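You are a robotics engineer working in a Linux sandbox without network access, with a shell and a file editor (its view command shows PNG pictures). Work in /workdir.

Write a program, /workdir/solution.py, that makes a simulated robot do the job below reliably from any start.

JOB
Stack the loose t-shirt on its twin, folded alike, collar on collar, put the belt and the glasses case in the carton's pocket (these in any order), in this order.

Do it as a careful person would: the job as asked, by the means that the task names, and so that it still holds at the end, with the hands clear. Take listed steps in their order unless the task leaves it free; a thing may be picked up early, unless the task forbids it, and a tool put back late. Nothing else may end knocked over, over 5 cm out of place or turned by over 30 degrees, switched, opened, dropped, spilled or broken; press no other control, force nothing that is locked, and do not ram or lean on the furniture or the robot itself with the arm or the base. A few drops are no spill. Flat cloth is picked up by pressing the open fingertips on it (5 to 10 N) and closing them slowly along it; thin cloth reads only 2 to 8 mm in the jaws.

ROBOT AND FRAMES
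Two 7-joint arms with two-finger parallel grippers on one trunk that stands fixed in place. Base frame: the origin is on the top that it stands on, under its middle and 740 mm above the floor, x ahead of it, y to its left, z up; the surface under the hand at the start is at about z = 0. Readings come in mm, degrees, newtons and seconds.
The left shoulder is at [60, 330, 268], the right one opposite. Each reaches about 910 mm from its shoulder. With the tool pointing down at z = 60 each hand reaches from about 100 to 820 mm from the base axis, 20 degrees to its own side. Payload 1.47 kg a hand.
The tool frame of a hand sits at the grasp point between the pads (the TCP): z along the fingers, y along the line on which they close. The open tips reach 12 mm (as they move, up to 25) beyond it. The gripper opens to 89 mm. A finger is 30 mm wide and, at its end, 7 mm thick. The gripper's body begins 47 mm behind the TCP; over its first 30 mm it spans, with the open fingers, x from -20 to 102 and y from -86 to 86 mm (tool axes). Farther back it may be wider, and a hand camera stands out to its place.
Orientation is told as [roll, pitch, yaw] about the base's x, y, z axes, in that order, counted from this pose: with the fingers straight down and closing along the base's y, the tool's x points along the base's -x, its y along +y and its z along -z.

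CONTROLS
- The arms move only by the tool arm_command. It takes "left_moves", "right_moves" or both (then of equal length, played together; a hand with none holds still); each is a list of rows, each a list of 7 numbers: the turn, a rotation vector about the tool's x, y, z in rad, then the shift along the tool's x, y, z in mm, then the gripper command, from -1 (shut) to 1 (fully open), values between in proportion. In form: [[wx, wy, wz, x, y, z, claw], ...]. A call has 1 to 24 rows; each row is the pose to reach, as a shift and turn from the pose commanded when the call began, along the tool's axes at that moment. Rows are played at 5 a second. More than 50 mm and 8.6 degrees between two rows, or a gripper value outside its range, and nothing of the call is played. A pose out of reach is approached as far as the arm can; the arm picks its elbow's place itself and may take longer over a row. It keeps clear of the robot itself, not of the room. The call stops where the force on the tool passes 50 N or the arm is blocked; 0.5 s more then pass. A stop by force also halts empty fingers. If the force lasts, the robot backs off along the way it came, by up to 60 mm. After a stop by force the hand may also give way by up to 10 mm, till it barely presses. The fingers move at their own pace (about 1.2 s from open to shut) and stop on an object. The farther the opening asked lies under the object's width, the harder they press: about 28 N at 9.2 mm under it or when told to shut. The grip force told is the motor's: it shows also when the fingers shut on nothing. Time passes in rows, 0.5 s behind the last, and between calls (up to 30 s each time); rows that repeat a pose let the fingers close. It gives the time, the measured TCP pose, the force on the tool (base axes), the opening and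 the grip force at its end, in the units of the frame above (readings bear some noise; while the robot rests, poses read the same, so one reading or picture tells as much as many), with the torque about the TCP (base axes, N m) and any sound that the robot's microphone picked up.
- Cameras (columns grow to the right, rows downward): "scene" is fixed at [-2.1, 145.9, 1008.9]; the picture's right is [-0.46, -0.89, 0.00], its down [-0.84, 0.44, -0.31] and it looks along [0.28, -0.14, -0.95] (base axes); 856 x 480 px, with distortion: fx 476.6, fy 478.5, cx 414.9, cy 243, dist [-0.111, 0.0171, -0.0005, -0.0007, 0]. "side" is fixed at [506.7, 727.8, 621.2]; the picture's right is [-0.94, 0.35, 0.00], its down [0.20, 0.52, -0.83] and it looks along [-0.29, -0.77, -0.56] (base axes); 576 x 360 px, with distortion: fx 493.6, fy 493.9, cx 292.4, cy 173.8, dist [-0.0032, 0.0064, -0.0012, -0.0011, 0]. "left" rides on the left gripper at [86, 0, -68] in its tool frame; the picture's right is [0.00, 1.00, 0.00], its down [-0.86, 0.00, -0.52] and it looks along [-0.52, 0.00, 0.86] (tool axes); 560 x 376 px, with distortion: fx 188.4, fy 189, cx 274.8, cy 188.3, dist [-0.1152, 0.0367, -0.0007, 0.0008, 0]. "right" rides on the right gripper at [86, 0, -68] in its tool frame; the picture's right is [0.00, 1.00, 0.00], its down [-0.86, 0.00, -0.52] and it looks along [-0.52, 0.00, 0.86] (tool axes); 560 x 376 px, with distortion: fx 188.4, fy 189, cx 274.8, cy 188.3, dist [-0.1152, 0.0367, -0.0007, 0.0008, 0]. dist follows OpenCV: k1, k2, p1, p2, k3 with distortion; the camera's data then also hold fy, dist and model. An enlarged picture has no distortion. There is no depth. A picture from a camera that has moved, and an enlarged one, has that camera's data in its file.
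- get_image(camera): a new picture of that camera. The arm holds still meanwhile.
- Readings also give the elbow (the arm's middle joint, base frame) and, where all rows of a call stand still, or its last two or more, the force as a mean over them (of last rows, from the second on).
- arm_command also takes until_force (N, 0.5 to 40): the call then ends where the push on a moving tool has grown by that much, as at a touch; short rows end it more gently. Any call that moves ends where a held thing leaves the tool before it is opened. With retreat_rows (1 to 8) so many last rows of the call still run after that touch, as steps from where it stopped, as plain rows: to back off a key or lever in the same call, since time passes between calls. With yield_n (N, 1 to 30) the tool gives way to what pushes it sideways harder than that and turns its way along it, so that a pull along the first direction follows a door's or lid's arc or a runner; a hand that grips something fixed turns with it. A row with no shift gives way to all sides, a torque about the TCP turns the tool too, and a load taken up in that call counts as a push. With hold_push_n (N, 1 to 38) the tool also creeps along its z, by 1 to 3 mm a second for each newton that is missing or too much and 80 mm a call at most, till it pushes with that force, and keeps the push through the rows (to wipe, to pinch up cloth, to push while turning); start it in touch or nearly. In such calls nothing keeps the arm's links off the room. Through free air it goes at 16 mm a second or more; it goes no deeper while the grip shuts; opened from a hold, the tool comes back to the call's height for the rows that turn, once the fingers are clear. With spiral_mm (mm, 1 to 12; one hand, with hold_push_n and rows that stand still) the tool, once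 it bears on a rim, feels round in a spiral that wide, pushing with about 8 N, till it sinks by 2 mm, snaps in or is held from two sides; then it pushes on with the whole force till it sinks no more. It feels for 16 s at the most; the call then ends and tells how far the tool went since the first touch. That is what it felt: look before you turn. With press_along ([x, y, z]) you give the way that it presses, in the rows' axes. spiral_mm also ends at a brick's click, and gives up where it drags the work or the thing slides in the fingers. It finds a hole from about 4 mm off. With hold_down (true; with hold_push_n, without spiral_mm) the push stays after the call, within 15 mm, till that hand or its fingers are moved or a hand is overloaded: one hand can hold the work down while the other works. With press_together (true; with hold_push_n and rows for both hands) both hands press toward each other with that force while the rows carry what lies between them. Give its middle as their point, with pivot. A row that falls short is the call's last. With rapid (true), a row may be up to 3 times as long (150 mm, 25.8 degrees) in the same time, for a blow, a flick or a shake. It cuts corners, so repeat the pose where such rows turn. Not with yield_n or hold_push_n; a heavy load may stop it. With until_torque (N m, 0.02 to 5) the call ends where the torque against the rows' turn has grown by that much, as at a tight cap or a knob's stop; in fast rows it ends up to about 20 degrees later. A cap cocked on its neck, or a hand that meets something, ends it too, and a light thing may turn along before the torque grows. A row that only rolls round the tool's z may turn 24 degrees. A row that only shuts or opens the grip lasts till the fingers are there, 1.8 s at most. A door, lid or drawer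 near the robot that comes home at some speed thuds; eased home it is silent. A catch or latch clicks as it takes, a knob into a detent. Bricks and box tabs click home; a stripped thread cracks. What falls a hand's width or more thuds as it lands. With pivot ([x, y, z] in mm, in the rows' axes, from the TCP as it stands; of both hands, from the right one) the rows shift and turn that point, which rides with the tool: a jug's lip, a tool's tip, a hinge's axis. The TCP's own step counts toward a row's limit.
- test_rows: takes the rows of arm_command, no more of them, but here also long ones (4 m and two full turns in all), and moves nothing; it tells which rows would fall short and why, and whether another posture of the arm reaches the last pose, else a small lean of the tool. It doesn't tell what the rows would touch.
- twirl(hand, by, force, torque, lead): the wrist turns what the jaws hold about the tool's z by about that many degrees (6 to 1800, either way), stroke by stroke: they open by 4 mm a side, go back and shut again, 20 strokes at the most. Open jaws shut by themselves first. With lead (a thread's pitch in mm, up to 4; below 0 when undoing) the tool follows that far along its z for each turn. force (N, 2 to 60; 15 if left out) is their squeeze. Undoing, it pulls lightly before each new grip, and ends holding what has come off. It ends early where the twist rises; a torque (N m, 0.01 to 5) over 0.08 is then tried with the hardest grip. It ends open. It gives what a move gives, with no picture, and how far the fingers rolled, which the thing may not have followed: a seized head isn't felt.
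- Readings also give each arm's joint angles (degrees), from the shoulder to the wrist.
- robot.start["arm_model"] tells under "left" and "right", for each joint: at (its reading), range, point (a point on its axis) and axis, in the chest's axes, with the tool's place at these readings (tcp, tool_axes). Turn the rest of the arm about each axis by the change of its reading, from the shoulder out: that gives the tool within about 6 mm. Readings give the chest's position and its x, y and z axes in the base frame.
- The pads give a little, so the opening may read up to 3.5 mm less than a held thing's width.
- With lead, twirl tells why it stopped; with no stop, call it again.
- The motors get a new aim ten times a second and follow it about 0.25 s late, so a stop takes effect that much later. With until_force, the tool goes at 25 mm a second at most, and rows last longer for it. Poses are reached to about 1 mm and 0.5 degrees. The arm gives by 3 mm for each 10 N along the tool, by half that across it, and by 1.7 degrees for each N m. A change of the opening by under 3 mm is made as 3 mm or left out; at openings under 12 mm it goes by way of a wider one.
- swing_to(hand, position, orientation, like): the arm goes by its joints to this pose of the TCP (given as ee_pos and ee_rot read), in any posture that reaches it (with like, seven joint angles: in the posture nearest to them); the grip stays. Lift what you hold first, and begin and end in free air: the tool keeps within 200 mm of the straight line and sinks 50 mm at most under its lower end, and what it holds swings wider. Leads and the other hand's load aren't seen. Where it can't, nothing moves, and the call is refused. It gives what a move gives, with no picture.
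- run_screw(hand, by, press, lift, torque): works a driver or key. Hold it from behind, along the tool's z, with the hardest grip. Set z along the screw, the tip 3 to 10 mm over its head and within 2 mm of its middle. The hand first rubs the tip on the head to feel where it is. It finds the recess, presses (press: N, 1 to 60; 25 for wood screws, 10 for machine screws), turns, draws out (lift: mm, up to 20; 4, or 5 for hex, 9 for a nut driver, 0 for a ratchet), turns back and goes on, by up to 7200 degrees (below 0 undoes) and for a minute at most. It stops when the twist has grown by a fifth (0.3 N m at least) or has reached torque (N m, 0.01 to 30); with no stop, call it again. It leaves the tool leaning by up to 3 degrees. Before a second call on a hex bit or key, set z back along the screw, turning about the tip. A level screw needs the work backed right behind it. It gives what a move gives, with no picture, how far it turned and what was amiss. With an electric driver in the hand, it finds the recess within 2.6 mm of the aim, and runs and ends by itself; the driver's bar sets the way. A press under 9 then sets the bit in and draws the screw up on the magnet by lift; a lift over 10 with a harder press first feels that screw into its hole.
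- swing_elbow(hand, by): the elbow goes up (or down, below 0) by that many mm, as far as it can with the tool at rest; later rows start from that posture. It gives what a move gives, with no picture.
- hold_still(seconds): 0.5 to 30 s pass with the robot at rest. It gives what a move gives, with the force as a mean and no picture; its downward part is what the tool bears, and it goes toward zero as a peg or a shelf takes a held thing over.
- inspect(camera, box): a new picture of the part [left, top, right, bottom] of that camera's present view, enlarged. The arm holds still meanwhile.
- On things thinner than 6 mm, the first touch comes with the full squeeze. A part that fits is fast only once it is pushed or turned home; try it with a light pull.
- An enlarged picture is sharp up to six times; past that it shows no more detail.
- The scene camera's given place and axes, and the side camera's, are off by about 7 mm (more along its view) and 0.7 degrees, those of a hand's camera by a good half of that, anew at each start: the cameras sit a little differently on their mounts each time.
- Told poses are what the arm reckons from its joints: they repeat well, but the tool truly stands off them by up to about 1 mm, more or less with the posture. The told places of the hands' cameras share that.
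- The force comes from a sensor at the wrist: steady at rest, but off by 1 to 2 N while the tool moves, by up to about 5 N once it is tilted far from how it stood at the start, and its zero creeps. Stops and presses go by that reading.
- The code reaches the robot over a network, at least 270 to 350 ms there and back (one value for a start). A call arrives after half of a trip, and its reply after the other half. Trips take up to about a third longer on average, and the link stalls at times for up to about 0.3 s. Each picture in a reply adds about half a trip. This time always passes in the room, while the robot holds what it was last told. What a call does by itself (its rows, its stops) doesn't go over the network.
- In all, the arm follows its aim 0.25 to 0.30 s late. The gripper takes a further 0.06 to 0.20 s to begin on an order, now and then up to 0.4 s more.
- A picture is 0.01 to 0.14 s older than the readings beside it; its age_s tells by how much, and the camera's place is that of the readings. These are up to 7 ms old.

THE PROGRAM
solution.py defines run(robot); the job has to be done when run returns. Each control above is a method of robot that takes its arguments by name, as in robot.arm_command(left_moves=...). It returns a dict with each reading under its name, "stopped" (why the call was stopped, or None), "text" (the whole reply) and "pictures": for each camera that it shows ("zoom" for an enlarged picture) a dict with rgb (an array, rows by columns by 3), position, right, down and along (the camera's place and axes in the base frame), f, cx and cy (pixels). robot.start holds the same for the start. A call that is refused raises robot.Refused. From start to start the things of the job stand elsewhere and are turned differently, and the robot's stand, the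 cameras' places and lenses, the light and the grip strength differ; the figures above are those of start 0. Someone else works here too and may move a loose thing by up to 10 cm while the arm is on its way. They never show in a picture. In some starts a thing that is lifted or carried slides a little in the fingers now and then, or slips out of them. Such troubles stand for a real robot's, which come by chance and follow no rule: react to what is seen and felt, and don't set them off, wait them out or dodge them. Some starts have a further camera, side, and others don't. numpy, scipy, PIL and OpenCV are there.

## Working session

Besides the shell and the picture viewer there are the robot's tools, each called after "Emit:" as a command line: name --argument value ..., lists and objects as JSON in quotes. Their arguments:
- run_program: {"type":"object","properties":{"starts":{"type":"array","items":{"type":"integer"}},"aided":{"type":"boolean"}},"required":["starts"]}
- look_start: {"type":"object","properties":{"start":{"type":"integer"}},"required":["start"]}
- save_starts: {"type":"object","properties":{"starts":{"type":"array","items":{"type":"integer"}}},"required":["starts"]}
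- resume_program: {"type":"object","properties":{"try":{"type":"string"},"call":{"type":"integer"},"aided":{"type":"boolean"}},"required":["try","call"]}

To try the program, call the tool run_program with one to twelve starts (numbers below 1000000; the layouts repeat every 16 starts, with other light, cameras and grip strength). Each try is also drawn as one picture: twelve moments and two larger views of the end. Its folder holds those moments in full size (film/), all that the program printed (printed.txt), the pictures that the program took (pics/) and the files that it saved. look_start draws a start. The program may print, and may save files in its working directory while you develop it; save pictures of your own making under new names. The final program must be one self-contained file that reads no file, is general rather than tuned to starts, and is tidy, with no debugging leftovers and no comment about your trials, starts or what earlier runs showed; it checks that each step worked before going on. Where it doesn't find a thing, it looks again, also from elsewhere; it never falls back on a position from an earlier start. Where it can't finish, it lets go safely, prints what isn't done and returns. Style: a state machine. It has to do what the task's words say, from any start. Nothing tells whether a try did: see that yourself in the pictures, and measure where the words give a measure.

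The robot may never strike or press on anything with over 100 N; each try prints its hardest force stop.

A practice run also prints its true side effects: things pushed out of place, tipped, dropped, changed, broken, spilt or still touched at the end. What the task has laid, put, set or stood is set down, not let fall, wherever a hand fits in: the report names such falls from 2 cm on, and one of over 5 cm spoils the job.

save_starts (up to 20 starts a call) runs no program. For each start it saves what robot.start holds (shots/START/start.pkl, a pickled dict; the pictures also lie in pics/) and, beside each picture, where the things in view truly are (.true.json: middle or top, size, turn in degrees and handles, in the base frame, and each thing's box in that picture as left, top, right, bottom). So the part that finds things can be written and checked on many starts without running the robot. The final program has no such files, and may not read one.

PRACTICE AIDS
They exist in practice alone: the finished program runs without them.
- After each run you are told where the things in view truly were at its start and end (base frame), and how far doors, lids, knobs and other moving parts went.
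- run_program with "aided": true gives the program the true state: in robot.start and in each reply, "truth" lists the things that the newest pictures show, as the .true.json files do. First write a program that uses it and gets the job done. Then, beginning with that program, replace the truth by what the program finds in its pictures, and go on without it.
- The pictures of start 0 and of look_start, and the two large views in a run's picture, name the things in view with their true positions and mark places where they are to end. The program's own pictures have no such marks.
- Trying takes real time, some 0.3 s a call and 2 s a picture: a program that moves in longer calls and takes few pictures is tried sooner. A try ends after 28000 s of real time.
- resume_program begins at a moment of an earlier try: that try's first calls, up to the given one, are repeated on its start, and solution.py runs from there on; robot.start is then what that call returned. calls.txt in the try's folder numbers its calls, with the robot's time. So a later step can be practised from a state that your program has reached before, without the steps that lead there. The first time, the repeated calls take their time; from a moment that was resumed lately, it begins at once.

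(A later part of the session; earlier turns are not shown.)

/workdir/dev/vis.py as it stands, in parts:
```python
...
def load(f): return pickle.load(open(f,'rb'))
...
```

```bash
cd /workdir && cat dev/see.py dev/dbg2.py dev/sheet.py dev/raw.py; python3 dev/sheet.py 020 check_stack v/c.png; python3 dev/sheet.py 020 side1 v/s.png
```

```text
class Frame:
    """A place and a heading on the table; local coordinates are (ahead, to the left)."""

    def __init__(self, origin, angle):
        self.origin, self.angle = np.array(origin[:2], float), float(angle)
        self.ahead, self.left = heading(angle), heading(angle + 90)

    def point(self, ahead, left):
        return self.origin + ahead * self.ahead + left * self.left

    def local(self, points):
        return (np.asarray(points)[..., :2] - self.origin) @ np.stack([self.ahead, self.left], -1)


class Box(Frame):
    """The smallest rectangle round some points, headed as near to the given angle as it can be."""

    def __init__(self, points, angle=0):
        tilt = cv2.minAreaRect(np.asarray(points, np.float32))[2]
        super().__init__((0, 0), angle + wrap(tilt - angle, 90))
        local = self.local(points)
        self.origin = self.point(*(local.min(0) + local.max(0)) / 2)
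        self.size = np.ptp(local, axis=0)
        self.outline = points

    def gap(self, points):
        """How far points lie outside of the rectangle; below 0 inside."""
        over = np.abs(self.local(points)) - self.size / 2
        return np.linalg.norm(np.maximum(over, 0), axis=-1) + np.minimum(over.max(-1), 0)


def area(outline):
    return cv2.contourArea(outline.astype(np.float32))


def disc(size):
    return cv2.getStructuringElement(cv2.MORPH_ELLIPSE, (size, size))


def table_colour(rgb):
    rgb = cv2.GaussianBlur(rgb.astype(np.float32), (0, 0), 1).reshape(-1, 3)
    pale = rgb[(np.ptp(rgb, axis=1) < 0.3 * rgb.max(1)) & (rgb.max(1) < 250)]
    return np.median(pale[pale.sum(1) >= np.median(pale.sum(1))], axis=0)


class Plan:
    """A picture redrawn as the level plane at height z seen from above, a pixel to the millimetre."""

    def __init__(self, camera, white, middle, half, z):
        rows, columns = (np.arange(-h, h + 1) + int(m) for m, h in zip(middle, half))
        self.xy = np.stack(np.meshgrid(rows, columns, indexing="ij"), -1).astype(float)
        points = np.insert(self.xy.reshape(-1, 2), 2, z, axis=1)
        pixels = project(camera, points).astype(np.float32).reshape(self.xy.shape)
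        self.seen = ((pixels > 1) & (pixels < np.array(camera["rgb"].shape[1::-1]) - 2)).all(-1)
        rgb = cv2.remap(camera["rgb"], pixels, None, cv2.INTER_LINEAR).astype(np.float32)
        r, g, b = np.moveaxis(cv2.GaussianBlur(rgb, (0, 0), 1) / white, -1, 0)
        self.light = (r + g + b) / 3
        red, yellow = (r - g) / (r + g + 0.02), (g - b) / (g + b + 0.02)
        self.shirt = (yellow > 0.3) & (red > 0) & (red < 0.3)
        self.card = (red > 0.06) & (red < 0.2) & (yellow > 0.8 * red) & (yellow < 0.3)
        self.sail = (red > 0.32) & (self.light > 0.25)
        self.teal = (red < -0.15) & (yellow < 0.01) & (yellow > 0.35 * red)
        self.leather = (red > 0.06) & (red < 0.25) & (yellow > 0.1 * red) & (yellow < 0.75 * red)
        self.coloured = (np.hypot(red, yellow) > 0.06) & (self.light > 0.15)

    def outlines(self, mask, least, join=1, trim=3):
        """Outlines of the mask's patches, largest first, with gaps joined and narrow spurs trimmed."""
        mask = cv2.morphologyEx(mask.astype(np.uint8), cv2.MORPH_CLOSE, disc(join))
        cv2.drawContours(mask, cv2.findContours(mask, cv2.RETR_EXTERNAL, cv2.CHAIN_APPROX_NONE)[0], -1, 1, -1)
        mask = cv2.morphologyEx(mask, cv2.MORPH_OPEN, disc(trim))
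        found = [self.xy[c[:, 0, 1], c[:, 0, 0]]
                 for c in cv2.findContours(mask, cv2.RETR_EXTERNAL, cv2.CHAIN_APPROX_NONE)[0]]
        return sorted((c for c in found if area(c) > least), key=area, reverse=True)

    def pixels(self, points):
        index = np.round(points - self.xy[0, 0]).astype(int)
        return tuple(np.clip(index, 0, np.array(self.seen.shape) - 1).T)

    def whole(self, outline):
        inner = cv2.erode(self.seen.astype(np.uint8), disc(9), borderValue=0)
        return bool(inner[self.pixels(outline)].all())

    def within(self, outline):
        corners = np.round(outline - self.xy[0, 0]).astype(np.int32)[:, ::-1]
        return cv2.fillPoly(np.zeros(self.seen.shape, np.uint8), [corners], 1) > 0


def find_carton(plan):
    """Cloth may hang over the carton, and small things may stand against it."""
    for outline in plan.outlines(plan.card | plan.shirt, 60000, join=5, trim=61):
        card = plan.card & (cv2.dilate(plan.within(outline).astype(np.uint8), disc(5)) > 0)
        parts = plan.outlines(card, 1500, trim=9)
        if parts:
            box = Box(np.vstack(parts))
            if np.abs(box.size - CARTON).max() < 30 and plan.whole(box.outline):
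                return box


def find_wall(plan):
    """The wall behind the table meets it in a dark line."""
    light = np.percentile(plan.light, 70, axis=1).astype(np.float32)[:, None]
    dip = cv2.morphologyEx(light, cv2.MORPH_BLACKHAT, np.ones((61, 1), np.uint8))
    return plan.xy[np.argmax(dip), 0, 0] - 10 if dip.max() > 0.04 else plan.xy[-1, 0, 0]


def find_case(plan):
    for outline in plan.outlines(plan.teal, 2500, join=7, trim=9):
        box = Box(outline)
        if box.size[1] > box.size[0]:
            box = Box(outline, box.angle + 90)
        if 100 < box.size[0] < 170 and 30 < box.size[1] < 85:
            return box


def find_belt(plan):
    for outline in plan.outlines(plan.leather, 1200, join=13, trim=21):
        box = Box(outline)
        if box.size.min() > 38 and box.size.max() < 90:
            return box

import time, pickle, os, sys
def LOG(*a):
    with open('log.txt','a') as f: print(*[np.round(x,1).tolist() if isinstance(x,(np.ndarray,np.floating,float)) else x for x in a],file=f)
def startno(): return int(os.getcwd().split('start')[-1].split('_')[0])
class Spy:
    def __init__(s,robot):
        s.r=robot; s.start=robot.start; s.Refused=robot.Refused; s.n=0; s.last=robot.start; s.tag=''; s.job=None
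    def __getattr__(s,name):
        def call(**kw):
            t0=time.time(); r=getattr(s.r,name)(**kw); s.n+=1
            if name in('get_image','inspect'):
                p=dict(next(iter(r['pictures'].values()))); p['truth']=r.get('truth'); p['cam']=kw['camera']; p['white']=s.job.eye.white; p['bias']=s.job.eye.bias.copy(); p['yaw']=s.job.arms.state['left'][3]
                fr=sys._getframe(); names=[]
                while fr: names.append(fr.f_code.co_name); fr=fr.f_back
                st=names[names.index('run')-1]
                f='p%03d_%s'%(s.n,s.tag or st); s.tag=''; pickle.dump(p,open(f+'.pkl','wb'))
                want=[np.array(t[k]).astype(int).tolist() for t in r.get('truth') or [] if 'neck' in t and st in('read_shirt','check_stack') for k in('own_corners','neck','corners','top_z')]
                want+=[(t['name'][:4],t['centre'],t['yaw'],t['tilt']) for t in r.get('truth') or [] if t['name'] in ('belt','glasses case') and st in('find_thing','grasp','stow','check_pocket')]
                LOG(s.n,'pic',f,str(want).replace(', ',',').replace('.0',''))
            elif name=='test_rows': LOG(s.n,name,r['text'][:300])
            else:
                s.last=r
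                hs=[h for h in HANDS if h+'_moves' in kw or kw.get('hand')==h]
                extra=[l[:200] for l in r['text'].split('\n') if not l.startswith(('left_','right_','chest','time')) and 'joints allow' not in l]
                LOG(s.n,'push' if 'hold_push_n' in kw else name[:5],'t=%.0f'%r['time_s'],*[f"{h[0]}{np.round(r[h+'_ee_pos']).astype(int).tolist()} F{np.round(r[h+'_contact_force']).astype(int).tolist()} o{r[h+'_opening']} j{np.round(r[h+'_joint angles']).astype(int).tolist()}".replace(', ',',') for h in hs],*extra)
            return r
        return call
def SNAP(job,h,tag):
    if tag in SNAPS: job.robot.tag=tag; job.robot.inspect(camera=h,box=[150,130,410,330])
def side_view(job,tag):
    c=job.twin_frame().origin
    job.eye.go(c+(20,-260),yaw=90,lean=-15,height=230); job.robot.tag=tag; job.eye.close(c,(150,130),40)
def AFTER(job): side_view(job,'side1'); return TUNE.get('stop')
SNAPS='g'
def run(robot):
    try:
        TUNE.update(VARIANT(startno())); LOG(TUNE)
        spy=Spy(robot); spy.job=J=Job(spy)
        if TUNE.get('things'):
            def skip(): J.stacked=True; return J.find_thing
            J.read_shirt=skip
        J.run()
    except Exception as e:
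        import traceback; LOG(traceback.format_exc()); print('EXC',repr(e))
# sheet.py run what out : what = state whose preceding picture is shown (last one), or 'final' / 'side'
import sys,glob,re,os,subprocess
run,what,out=sys.argv[1:4]; crop=sys.argv[4] if len(sys.argv)>4 else '0.25'
exec(open('/workdir/runs/'+sorted(os.path.basename(d) for d in glob.glob(f'/workdir/runs/{run}_*'))[0]+'/solution.py').read().split('STARTS=')[1].split('\n')[0].join(['S=','']))
L=[]
for s in S:
    d=f'runs/{run}_start{s}'
    if not os.path.exists(d): continue
    last=None; pick=None
    for l in open(d+'/log.txt'):
        m=re.match(r'\d+ pic (\S+)',l)
        if m:
            if m[1][5:]==what: pick=m[1]
            if 'read_shirt' in m[1] or what in('pat',): last=m[1]
        if l.startswith('== '+what) and what not in('check_stack',): pick=last
    if pick: L.append(f'{d}/{pick}.pkl')
subprocess.run(['python3','dev/raw.py',out,'6','300',crop]+L)
# raw.py out cols width crop files.pkl
import pickle,cv2,sys,numpy as np
a=sys.argv; cols=int(a[2]); W=int(a[3]); cr=float(a[4]); ims=[]
for f in a[5:]:
    im=pickle.load(open(f,'rb'))['rgb'][...,::-1] if f.endswith('pkl') else cv2.imread(f)
    h,w=im.shape[:2]; im=im[:,int(w*cr):w-int(w*cr)]; im=np.clip(im*(150/np.percentile(im,80)),0,255).astype(np.uint8)
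    k=W/im.shape[1]; im=cv2.resize(im,None,fx=k,fy=k,interpolation=cv2.INTER_AREA)[:,:W]; im=np.pad(im,((0,0),(0,W-im.shape[1]),(0,0)))
    cv2.putText(im,f.replace('runs/','').replace('start','')[:-4],(3,12),0,.45,(0,255,0),1); ims.append(im)
H=max(i.shape[0] for i in ims); ims=[np.pad(i,((0,H-i.shape[0]),(0,0),(0,0))) for i in ims]
while len(ims)%cols: ims.append(ims[0]*0)
cv2.imwrite(a[1],np.vstack([np.hstack(ims[i:i+cols]) for i in range(0,len(ims),cols)]))
```

View /workdir/v/c.png

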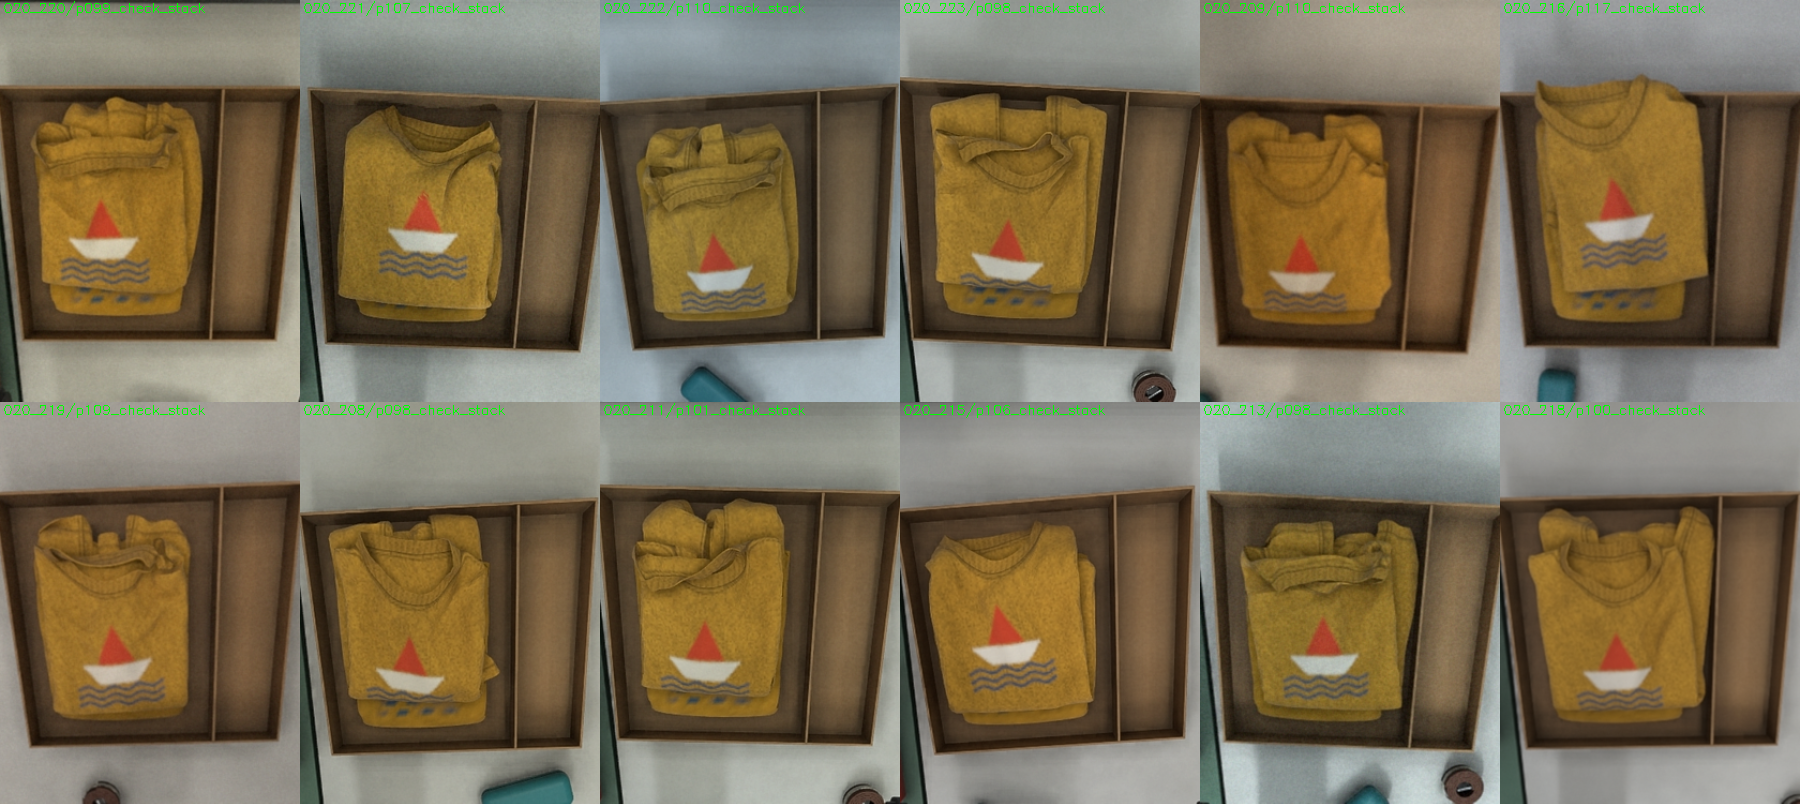

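View /workdir/v/s.png

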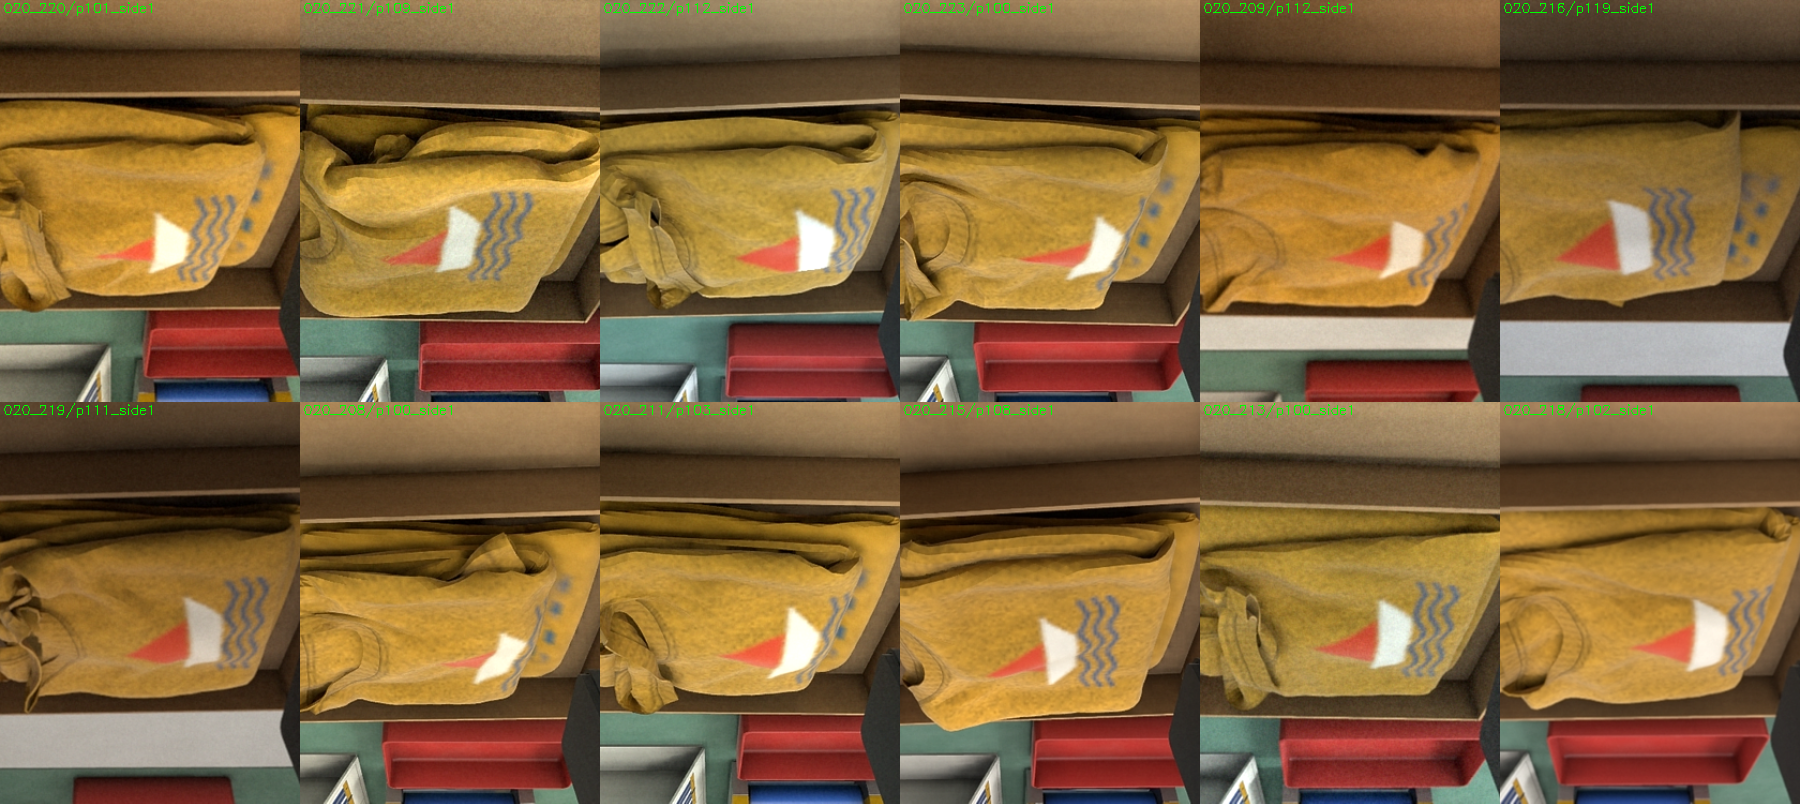

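```bash
cd /workdir && python3 dev/sheet.py 020 fetch_carton v/c.png; python3 dev/sheet.py 020 hang v/s.png 0.1; for s in 220 221 222 223 209 216 219 208 211 215 213 218; do echo "-- $s"; grep -E "^shirt|^stack over|^beyond|TROUBLE" runs/020_start$s/log.txt | tail -6 | cut -c1-220; grep -E "pic p.*check_stack" runs/020_start$s/log.txt | tail -1 | cut -c1-300; done
```

```text
-- 220
shirt heap [553.0, -203.5] 0.0 L 276.0 W 395.0 A 85994.5 False True [[105, 141], [129, 191], [235, 216]]
shirt heap [612.3, -110.4] 18.8 L 428.5 W 320.5 A 133418.0 False True [[159, 157], [161, 160], [181, 158]]
shirt flat [620.0, -103.0] 0.0 L 434.0 W 254.0 A 106762.0 False False [[126, 119], [120, 128], [112, 123]]
shirt flat [623.9, -71.0] -1.5 L 431.7 W 189.3 A 75457.5 False False [[94, 93], [92, 86], [97, 72]]
stack over [[25.3, -4.3], [-6.3, 14.4]] sail [26.6, 14.1] 849 0.9
stack over [[26.8, -5.3], [-6.8, 13.4]] sail [25.2, 12.4] 807 0.9
99 pic p099_check_stack [[[646,272,33],[640,224,25],[523,270,34],[559,356,31]],[572,279,63],[[636,190,14],[616,346,56],[448,364,36],[447,189,43]],79]
-- 221
shirt flat [619.3, -110.7] 1.1 L 431.9 W 257.0 A 107828.5 False False [[127, 118], [123, 130], [120, 128]]
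shirt flat [627.2, -70.5] 1.0 L 434.3 W 183.9 A 73880.5 False False [[90, 86], [91, 87], [98, 71]]
shirt packet [631.5, -68.8] 1.3 L 200.6 W 188.6 A 35499.5 True False [[91, 88], [93, 92], [94, 93]]
beyond hem [4.4, 0.6]
stack over [[22.1, 7.6], [-6.6, 3.1]] sail [41.7, -2.1] 802 0.8
stack over [[22.2, 5.8], [-7.3, 3.9]] sail [39.4, -3.0] 848 0.8
107 pic p107_check_stack [[[501,286,26],[483,218,30],[449,249,42],[496,348,42]],[542,246,24],[[543,191,32],[549,324,22],[355,371,39],[340,183,37]],63]
-- 222
shirt heap [609.0, -82.0] 13.9 L 427.2 W 318.5 A 132299.5 False True [[159, 155], [158, 160], [176, 166]]
shirt flat [622.0, -105.0] 0.0 L 432.0 W 254.0 A 105969.0 False False [[125, 117], [124, 129], [115, 119]]
shirt flat [630.0, -61.5] 0.0 L 433.0 W 187.0 A 74482.5 False False [[85, 90], [94, 87], [99, 70]]
shirt flat [629.0, -61.5] 0.0 L 432.0 W 187.0 A 74573.5 False False [[85, 90], [94, 87], [99, 70]]
stack over [[6.1, -8.1], [-5.6, 6.7]] sail [-6.8, 3.8] 871 0.9
stack over [[7.2, -7.5], [-6.5, 6.1]] sail [-6.7, 2.1] 889 0.9
110 pic p110_check_stack [[[603,287,31],[602,256,37],[515,215,34],[510,322,33]],[532,269,61],[[414,175,35],[614,206,16],[600,340,18],[395,351,30]],74]
-- 223
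shirt heap [560.0, -209.5] 0.0 L 279.0 W 389.0 A 85341.5 False True [[107, 110], [134, 188], [235, 207]]
shirt heap [612.9, -112.8] 19.3 L 430.5 W 323.2 A 134330.5 False True [[161, 154], [159, 162], [184, 157]]
shirt flat [616.3, -107.7] 1.2 L 430.7 W 249.2 A 105680.0 False False [[123, 116], [121, 126], [120, 118]]
shirt flat [620.8, -72.0] 2.3 L 430.1 W 181.9 A 73230.5 False False [[88, 87], [93, 83], [106, 64]]
stack over [[23.7, -1.4], [-5.0, 7.8]] sail [3.5, 5.6] 850 0.9
stack over [[23.6, -5.7], [-5.8, 10.0]] sail [1.8, 2.0] 868 0.9
98 pic p098_check_stack [[[562,284,6],[573,224,6],[441,239,33],[455,310,34]],[514,266,60],[[554,169,34],[560,349,40],[380,365,35],[362,191,30]],70]
-- 209
shirt heap [611.4, -3.3] -0.7 L 431.1 W 320.4 A 134672.5 False True [[158, 157], [159, 160], [183, 162]]
shirt flat [615.0, 30.0] 0.0 L 432.0 W 258.0 A 108001.0 False False [[125, 125], [128, 129], [153, 124]]
shirt flat [618.0, -6.0] 0.0 L 436.0 W 186.0 A 75657.0 False False [[92, 89], [87, 94], [76, 95]]
shirt flat [618.0, -6.0] 0.0 L 437.0 W 188.0 A 75964.5 False False [[93, 89], [87, 94], [76, 95]]
stack over [[18.7, 6.5], [-0.7, 1.6]] sail [-10.1, 17.0] 906 0.9
stack over [[25.7, -0.5], [-7.2, 7.8]] sail [-3.8, 9.5] 896 0.9
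110 pic p110_check_stack [[[577,339,26],[594,293,37],[455,305,37],[481,365,33]],[566,322,49],[[384,230,35],[589,238,33],[588,401,28],[388,399,43]],71]
-- 216
shirt flat [627.8, 28.4] 3.6 L 436.3 W 179.4 A 70592.0 False False [[89, 87], [80, 89], [69, 93]]
shirt packet [624.6, 32.6] 5.7 L 199.9 W 182.5 A 34469.0 True False [[89, 90], [91, 89], [87, 89]]
shirt packet [625.4, 32.5] 5.8 L 200.4 W 183.0 A 34572.5 True False [[88, 90], [91, 90], [86, 89]]
beyond hem [-2.1, 2.5]
stack over [[46.5, -7.3], [-7.7, 25.1]] sail [52.9, -1.9] 883 0.8
stack over [[45.0, -8.0], [-7.2, 25.0]] sail [53.4, -2.7] 856 0.9
117 pic p117_check_stack [[[547,364,39],[548,309,33],[482,351,29],[444,421,43]],[571,361,47],[[375,233,29],[558,261,6],[571,414,61],[357,408,37]],65]
-- 219
shirt heap [607.8, 56.7] -10.6 L 419.4 W 324.5 A 130109.5 False True [[161, 154], [155, 163], [178, 162]]
shirt flat [622.7, 69.8] 0.7 L 421.5 W 251.0 A 105459.0 False False [[125, 107], [125, 125], [148, 116]]
shirt flat [635.8, 34.7] 5.0 L 436.8 W 180.6 A 71174.0 False False [[90, 72], [90, 88], [89, 74]]
shirt flat [634.9, 35.4] 5.2 L 436.1 W 181.0 A 71111.0 False False [[89, 72], [90, 88], [89, 74]]
stack over [[11.7, -5.9], [-6.7, -2.6]] sail [2.8, 0.7] 904 0.9
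stack over [[12.0, -5.0], [-8.0, -2.1]] sail [1.8, 1.9] 872 0.9
109 pic p109_check_stack [[[532,376,45],[532,320,43],[410,350,46],[401,413,36]],[481,357,63],[[326,259,31],[523,273,30],[523,424,25],[322,428,37]],73]
-- 208
shirt heap [559.0, -214.5] 0.0 L 282.0 W 391.0 A 86066.5 False True [[109, 122], [134, 191], [233, 205]]
shirt heap [611.7, -107.5] 19.8 L 431.6 W 320.8 A 136013.0 False True [[159, 153], [160, 161], [187, 161]]
shirt flat [612.2, -108.5] 1.0 L 429.8 W 256.2 A 107910.0 False False [[128, 120], [122, 129], [115, 130]]
shirt flat [618.1, -72.8] -2.1 L 433.3 W 185.1 A 74744.5 False False [[88, 91], [91, 87], [96, 76]]
stack over [[27.1, -2.1], [-5.8, 5.8]] sail [2.5, 11.2] 672 0.9
stack over [[26.0, -3.4], [-6.4, 7.3]] sail [0.1, 7.8] 778 0.9
98 pic p098_check_stack [[[557,288,18],[566,244,12],[408,179,39],[479,308,34]],[546,272,54],[[374,188,29],[569,198,26],[557,362,37],[374,357,34]],70]
-- 211
shirt heap [549.0, -205.5] 0.0 L 272.0 W 393.0 A 82710.5 False True [[104, 102], [127, 190], [226, 190]]
shirt heap [608.6, -110.2] 18.8 L 425.1 W 319.1 A 131467.0 False True [[159, 155], [160, 160], [181, 156]]
shirt flat [621.0, -96.5] 0.0 L 430.0 W 261.0 A 104331.5 False False [[130, 121], [115, 132], [107, 125]]
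shirt flat [626.5, -65.9] 0.4 L 434.2 W 188.2 A 72369.0 False False [[94, 89], [84, 90], [77, 80]]
stack over [[20.2, -3.1], [-6.0, -2.6]] sail [4.1, 7.1] 922 0.9
stack over [[20.1, -8.2], [-7.0, -1.8]] sail [0.2, 6.5] 921 0.9
101 pic p101_check_stack [[[560,277,26],[587,251,21],[463,235,37],[472,337,34]],[514,287,66],[[585,203,35],[594,326,19],[393,365,36],[382,207,34]],73]
-- 215
shirt flat [613.0, -112.0] 0.0 L 432.0 W 256.0 A 107020.5 False False [[127, 127], [120, 128], [107, 131]]
shirt flat [616.0, -80.5] 0.0 L 434.0 W 193.0 A 75974.5 False False [[96, 96], [92, 85], [93, 73]]
shirt packet [616.0, -80.5] 0.0 L 197.0 W 195.0 A 37347.0 True False [[95, 97], [97, 95], [96, 93]]
beyond hem [0.0, -0.5]
stack over [[9.6, 8.8], [-6.4, 3.7]] sail [30.5, 14.7] 870 0.9
stack over [[10.8, 5.7], [-6.5, 5.9]] sail [30.9, 13.6] 850 0.9
106 pic p106_check_stack [[[563,320,32],[575,231,26],[518,290,34],[493,330,34]],[607,298,25],[[418,180,34],[617,213,27],[610,353,24],[410,361,41]],71]
-- 213
shirt heap [576.0, -223.0] 0.0 L 298.0 W 368.0 A 86953.5 False True [[119, 57], [148, 177], [244, 200]]
shirt heap [607.5, -117.0] 19.1 L 418.6 W 329.0 A 131084.0 False True [[162, 149], [156, 166], [180, 168]]
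shirt flat [624.5, -109.8] 0.9 L 429.3 W 254.3 A 107015.0 False False [[122, 112], [124, 130], [120, 127]]
shirt flat [637.4, -56.9] 4.3 L 437.9 W 174.7 A 71075.5 False False [[79, 76], [87, 88], [95, 77]]
stack over [[16.1, -4.1], [-6.8, 26.0]] sail [13.9, -8.3] 918 0.8
stack over [[13.8, -6.1], [-7.2, 25.9]] sail [12.8, -7.1] 887 0.9
98 pic p098_check_stack [[[557,266,31],[558,193,32],[444,226,32],[483,332,36]],[494,259,52],[[348,170,41],[553,166,20],[529,350,44],[357,341,45]],73]
-- 218
shirt heap [562.0, -201.5] 0.0 L 287.0 W 357.0 A 91128.5 False True [[132, 170], [144, 171], [236, 230]]
shirt heap [603.8, -104.6] 18.4 L 422.9 W 321.0 A 132485.5 False True [[159, 155], [159, 161], [177, 169]]
shirt flat [620.1, -99.7] 1.6 L 425.0 W 252.3 A 106243.5 False False [[125, 118], [125, 127], [124, 127]]
shirt flat [632.0, -46.7] 3.1 L 432.8 W 187.4 A 74286.0 False False [[93, 91], [93, 89], [97, 75]]
stack over [[24.3, -2.5], [-6.1, 28.1]] sail [-3.6, -4.5] 863 0.8
stack over [[24.3, -3.5], [-7.1, 28.1]] sail [-3.3, -4.0] 889 0.8
100 pic p100_check_stack [[[527,300,30],[544,188,23],[377,261,32],[427,347,32]],[502,277,57],[[325,177,39],[536,171,14],[533,355,32],[323,359,35]],63]
```

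View /workdir/v/c.png

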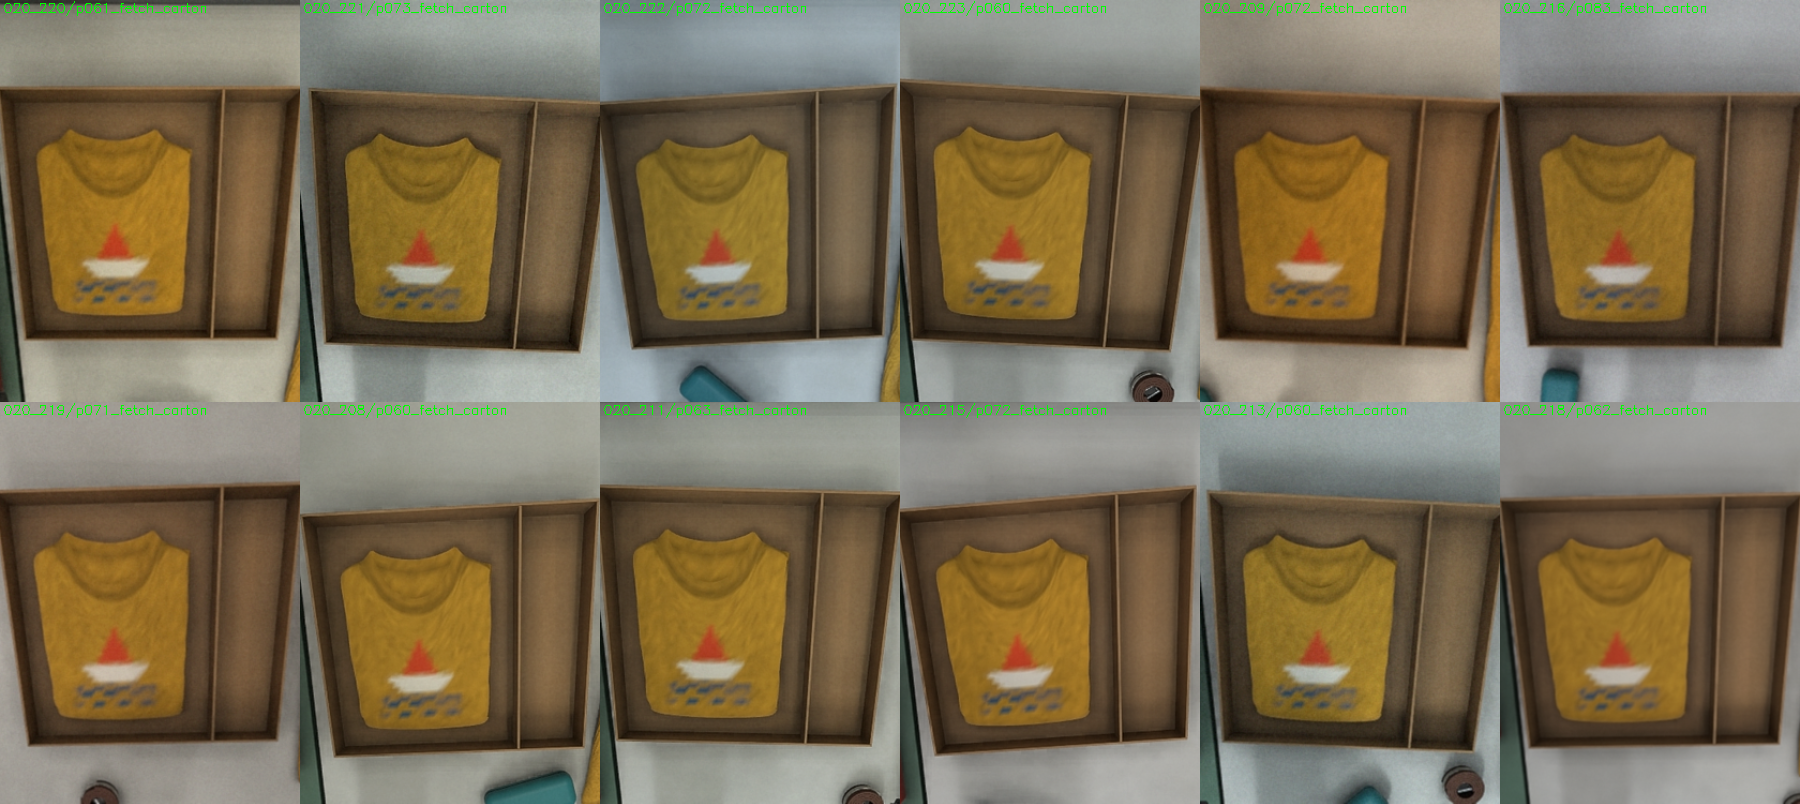

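View /workdir/v/s.png

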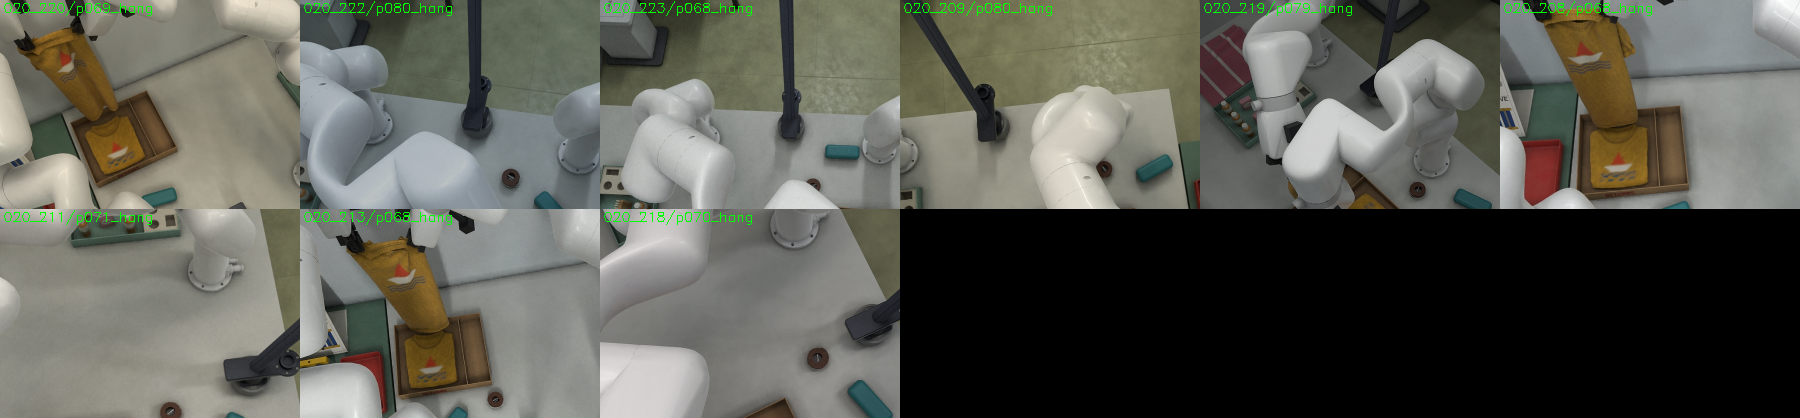

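```bash
cd /workdir && L=""; for s in 220 221 222 223 209 216 219 208 211 215 213 218; do f=$(awk '/pic p.*read_shirt/{p=$3} /^shirt flat/{if($0 ~ /W 1[0-9][0-9]\./ && !d){print p; d=1}}' runs/020_start$s/log.txt); L="$L runs/020_start$s/$f.pkl"; done; python3 dev/raw.py v/c.png 6 300 0.3 $L; ls runs/020_start221 runs/020_start221/film; python3 - <<'E'
import pickle
p=pickle.load(open('/workdir/runs/020_start221/p107_check_stack.pkl','rb'))
for t in p['truth']: print(t)
E
```

```text
runs/020_start221:
calls.txt
film
film.png
log.txt
p003_survey.pkl
p005_survey.pkl
p007_calibrate.pkl
p009_calibrate.pkl
p011_calibrate.pkl
p013_find_room.pkl
p015_find_room.pkl
p017_read_shirt.pkl
p031_read_shirt.pkl
p043_read_shirt.pkl
p052_read_shirt.pkl
p060_read_shirt.pkl
p070_read_shirt.pkl
p073_fetch_carton.pkl
p083_check_stack.pkl
p107_check_stack.pkl
p109_side1.pkl
pics
printed.txt
solution.py

runs/020_start221/film:
00_0s.png
01_19s.png
02_33s.png
03_66s.png
04_83s.png
05_107s.png
06_120s.png
07_144s.png
08_173s.png
09_208s.png
10_236s.png
11_267s.png
{'name': 'yellow t-shirt', 'centre': [437.0, 271.0, 39.0], 'corners': [[543.0, 191.0, 32.0], [549.0, 324.0, 22.0], [355.0, 371.0, 39.0], [340.0, 183.0, 37.0]], 'top_z': 63.0, 'own_corners': [[501.0, 286.0, 26.0], [483.0, 218.0, 30.0], [449.0, 249.0, 42.0], [496.0, 348.0, 42.0]], 'lies_open': 0.26, 'neck': [542.0, 246.0, 24.0]}
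{'name': 'belt', 'centre': [101.0, 72.0, 13.0], 'size': [55.0, 55.0, 25.0], 'yaw': -163.0, 'tilt': 0, 'foot_top_z': [0.0, 25.0]}
{'name': "carton's pocket", 'top': [421.0, 106.0, 4.0], 'size': [78.0, 272.0], 'yaw': -92.0}
{'name': 'glasses case', 'centre': [88.0, 187.0, 18.0], 'size': [50.0, 125.0, 36.0], 'yaw': -106.0, 'tilt': 0, 'foot_top_z': [0.0, 36.0]}
{'name': 'little bottle', 'centre': [406.0, -501.0, 39.0], 'size': [28.0, 28.0, 69.0], 'yaw': -120.0, 'tilt': 0, 'foot_top_z': [4.0, 73.0]}
{'name': 'soap', 'centre': [340.0, -525.0, 28.0], 'size': [18.0, 42.0, 48.0], 'yaw': -82.0, 'tilt': 0, 'foot_top_z': [4.0, 52.0]}
{'name': 'little bottle', 'centre': [406.0, -565.0, 39.0], 'size': [28.0, 28.0, 69.0], 'yaw': -95.0, 'tilt': 0, 'foot_top_z': [4.0, 73.0]}
{'name': 'little bottle', 'centre': [274.0, -497.0, 39.0], 'size': [28.0, 28.0, 69.0], 'yaw': -45.0, 'tilt': 0, 'foot_top_z': [4.0, 73.0]}
{'name': 'nail brush', 'centre': [274.0, -565.0, 35.0], 'size': [24.0, 36.0, 62.0], 'yaw': -96.0, 'tilt': 0, 'foot_top_z': [4.0, 66.0]}
{'name': 'soap', 'centre': [340.0, -605.0, 28.0], 'size': [18.0, 42.0, 48.0], 'yaw': -96.0, 'tilt': 0, 'foot_top_z': [4.0, 52.0]}
{'name': 'little bottle', 'centre': [406.0, -629.0, 39.0], 'size': [28.0, 28.0, 69.0], 'yaw': -70.0, 'tilt': 0, 'foot_top_z': [4.0, 73.0]}
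{'name': 'gift box', 'centre': [288.0, -565.0, 17.0], 'size': [316.0, 211.0, 34.0], 'yaw': 0.0, 'tilt': 0, 'foot_top_z': [0.0, 34.0]}
{'name': 'folded yellow t-shirt', 'centre': [425.0, 268.0, 14.0], 'size': [189.0, 229.0, 21.0], 'yaw': -93.0, 'tilt': 0, 'foot_top_z': [4.0, 25.0]}
{'name': 'returns carton', 'centre': [425.0, 225.0, 23.0], 'size': [324.0, 281.0, 45.0], 'yaw': -92.0, 'tilt': 0, 'foot_top_z': [0.0, 45.0]}
```

View /workdir/v/c.png

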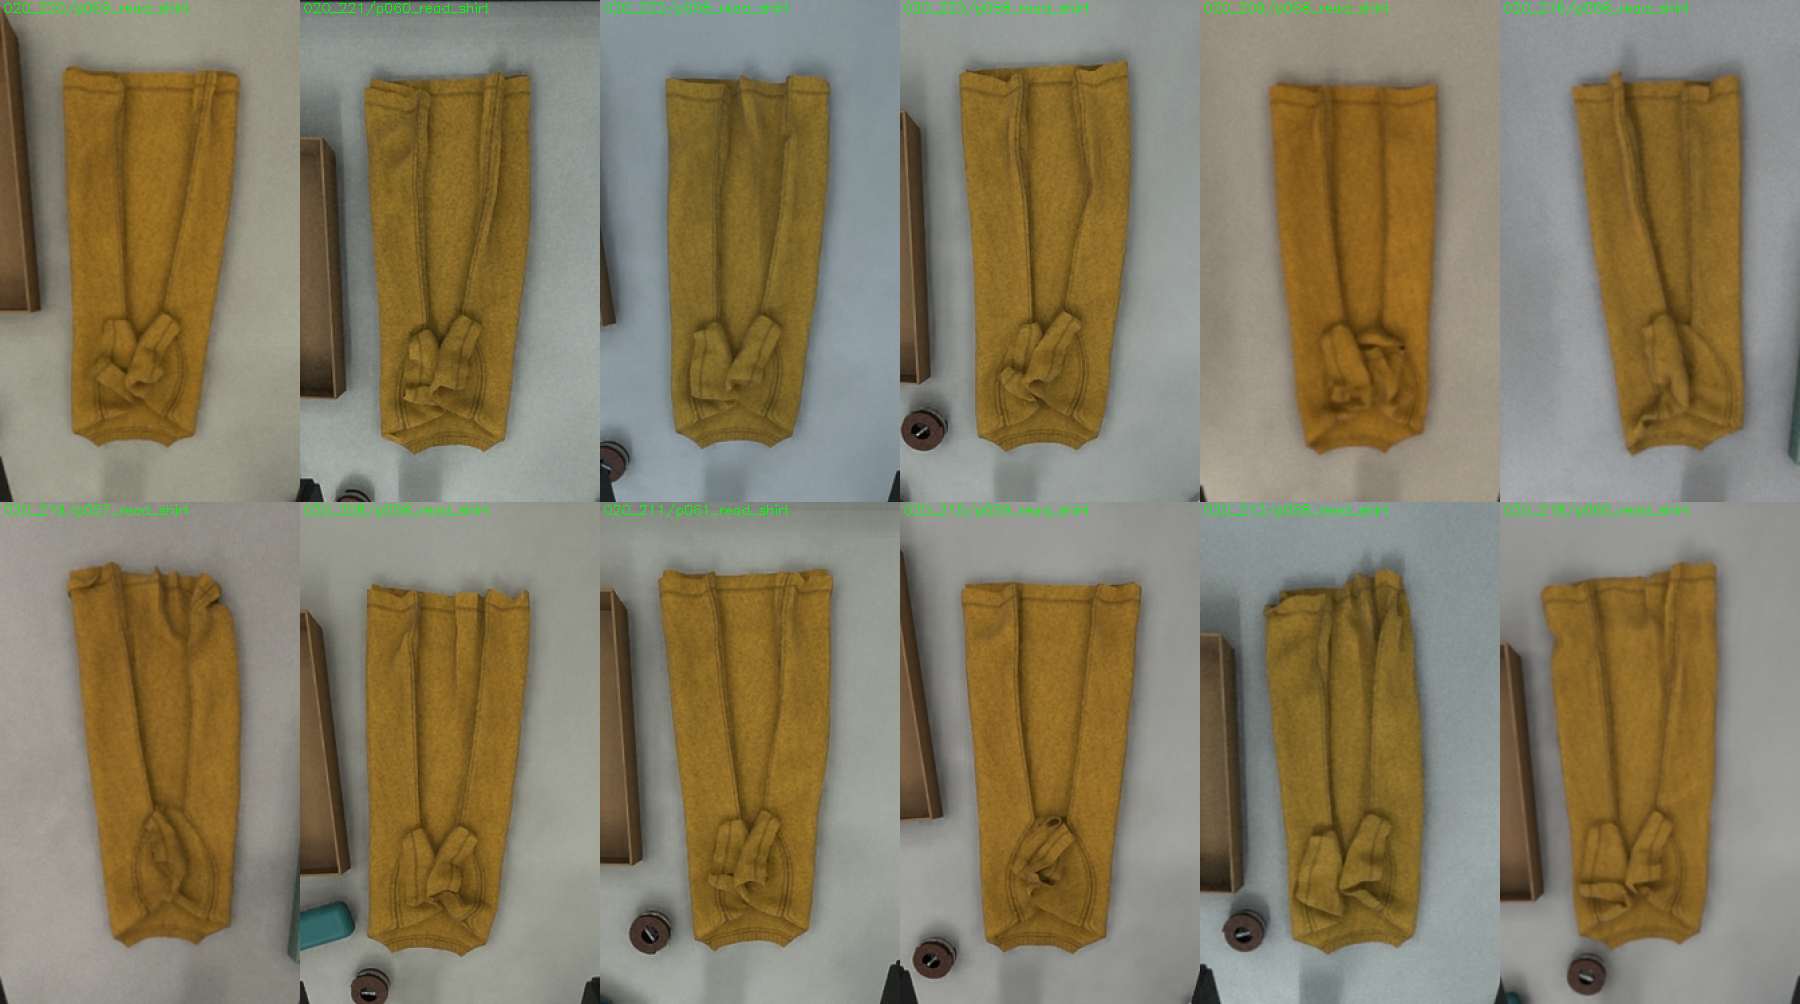

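```bash
cd /workdir && for s in 220 221 222 223 209 216 219 208 211 215 213 218; do echo "$s $(grep -E 'pic p.*(read_shirt|check_stack)' runs/020_start$s/log.txt | sed -E 's/.*,([0-9]+)\]$/\1/' | tr '\n' ' ')"; done; sed -n '/== lay_strip/,/== pat/p' runs/020_start218/log.txt | cut -c1-260
```

```text
220 101 29 29 28 37 83 79 
221 101 36 28 30 37 55 70 63 
222 101 33 29 29 33 33 79 74 
223 101 32 32 25 35 72 70 
209 101 36 33 36 32 32 77 71 
216 101 32 30 26 43 61 61 68 65 
219 101 32 32 31 49 49 90 73 
208 101 33 30 25 36 75 70 
211 101 30 26 27 39 84 73 
215 101 32 30 31 48 57 71 71 
213 101 29 28 31 30 79 73 
218 101 26 29 28 32 70 63 
== lay_strip
63 swing t=170 l[222,65,175] F[0,0,0] o87.9 j[16,-37,40,151,26,61,130]
64 swing t=174 r[230,-180,175] F[0,0,0] o26.1 j[-3,-59,39,161,32,78,97]
65 arm_c t=176 l[222,64,175] F[0,0,0] o36.5 j[16,-37,40,151,26,61,129] r[230,-180,175] F[0,0,0] o36.0 j[-3,-59,39,161,32,78,97]
66 arm_c t=178 l[222,4,36] F[0,0,0] o36.5 j[-2,8,63,150,-16,27,168] r[229,-121,36] F[0,0,0] o36.0 j[-4,-25,66,167,45,32,107]
67 push t=182 l[240,4,29] F[-3,0,9] o3.5 j[1,12,57,149,-22,26,170] r[247,-119,29] F[-2,0,7] o4.1 j[-12,-19,70,165,41,28,107]
68 arm_c t=187 l[478,20,490] F[0,0,0] o3.2 j[7,23,51,49,-20,111,140] r[486,-107,488] F[0,0,0] o4.1 j[-11,17,55,58,-15,112,124]
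69 arm_c t=192 l[498,345,484] F[0,0,0] o3.2 j[-37,0,36,74,0,106,89] r[492,209,480] F[0,0,-1] o4.1 j[24,35,54,49,-35,76,153]
70 pic p070_hang []
71 arm_c t=197 l[308,341,241] F[0,0,0] o3.2 j[-34,-52,24,152,19,78,68] r[311,215,240] F[0,0,0] o4.1 j[27,36,55,80,-30,79,172]
72 arm_c t=200 l[474,345,73] F[0,0,0] o3.2 j[-44,19,43,125,-15,57,101] r[474,217,72] F[0,0,1] o4.1 j[29,67,46,51,-30,76,150]
73 arm_c t=203 l[522,345,153] F[0,0,0] o28.1 j[-40,19,42,109,-13,72,99] r[520,215,151] F[0,0,0] o28.1 j[25,62,48,51,-31,74,148]
74 arm_c t=205 l[456,405,254] F[0,0,0] o28.1 j[-50,-17,36,127,11,67,71] r[458,158,252] F[0,0,0] o28.1 j[21,43,52,66,-32,86,156]
== check_stack
75 arm_c t=210 l[345,238,397] F[0,0,0] o88.4 j[-16,-50,21,130,16,83,0] r[380,-469,328] F[0,0,0] o28.1 j[-29,-25,4,125,2,80,-25]
76 pic p076_check_stack [[[527,297,29],[544,189,24],[377,261,33],[426,349,34]],[482,278,62],[[326,176,39],[535,172,14],[535,352,30],[325,362,39]],70]
stack over [[24.3, -2.5], [-6.1, 28.1]] sail [-3.6, -4.5] 863 0.8
== pat
```

```bash
cd /workdir && python3 dev/raw.py v/s.png 3 600 0.0 runs/020_start{218,208,223,209,215,221}/p1*side1.pkl
```

```text
(no output)
```

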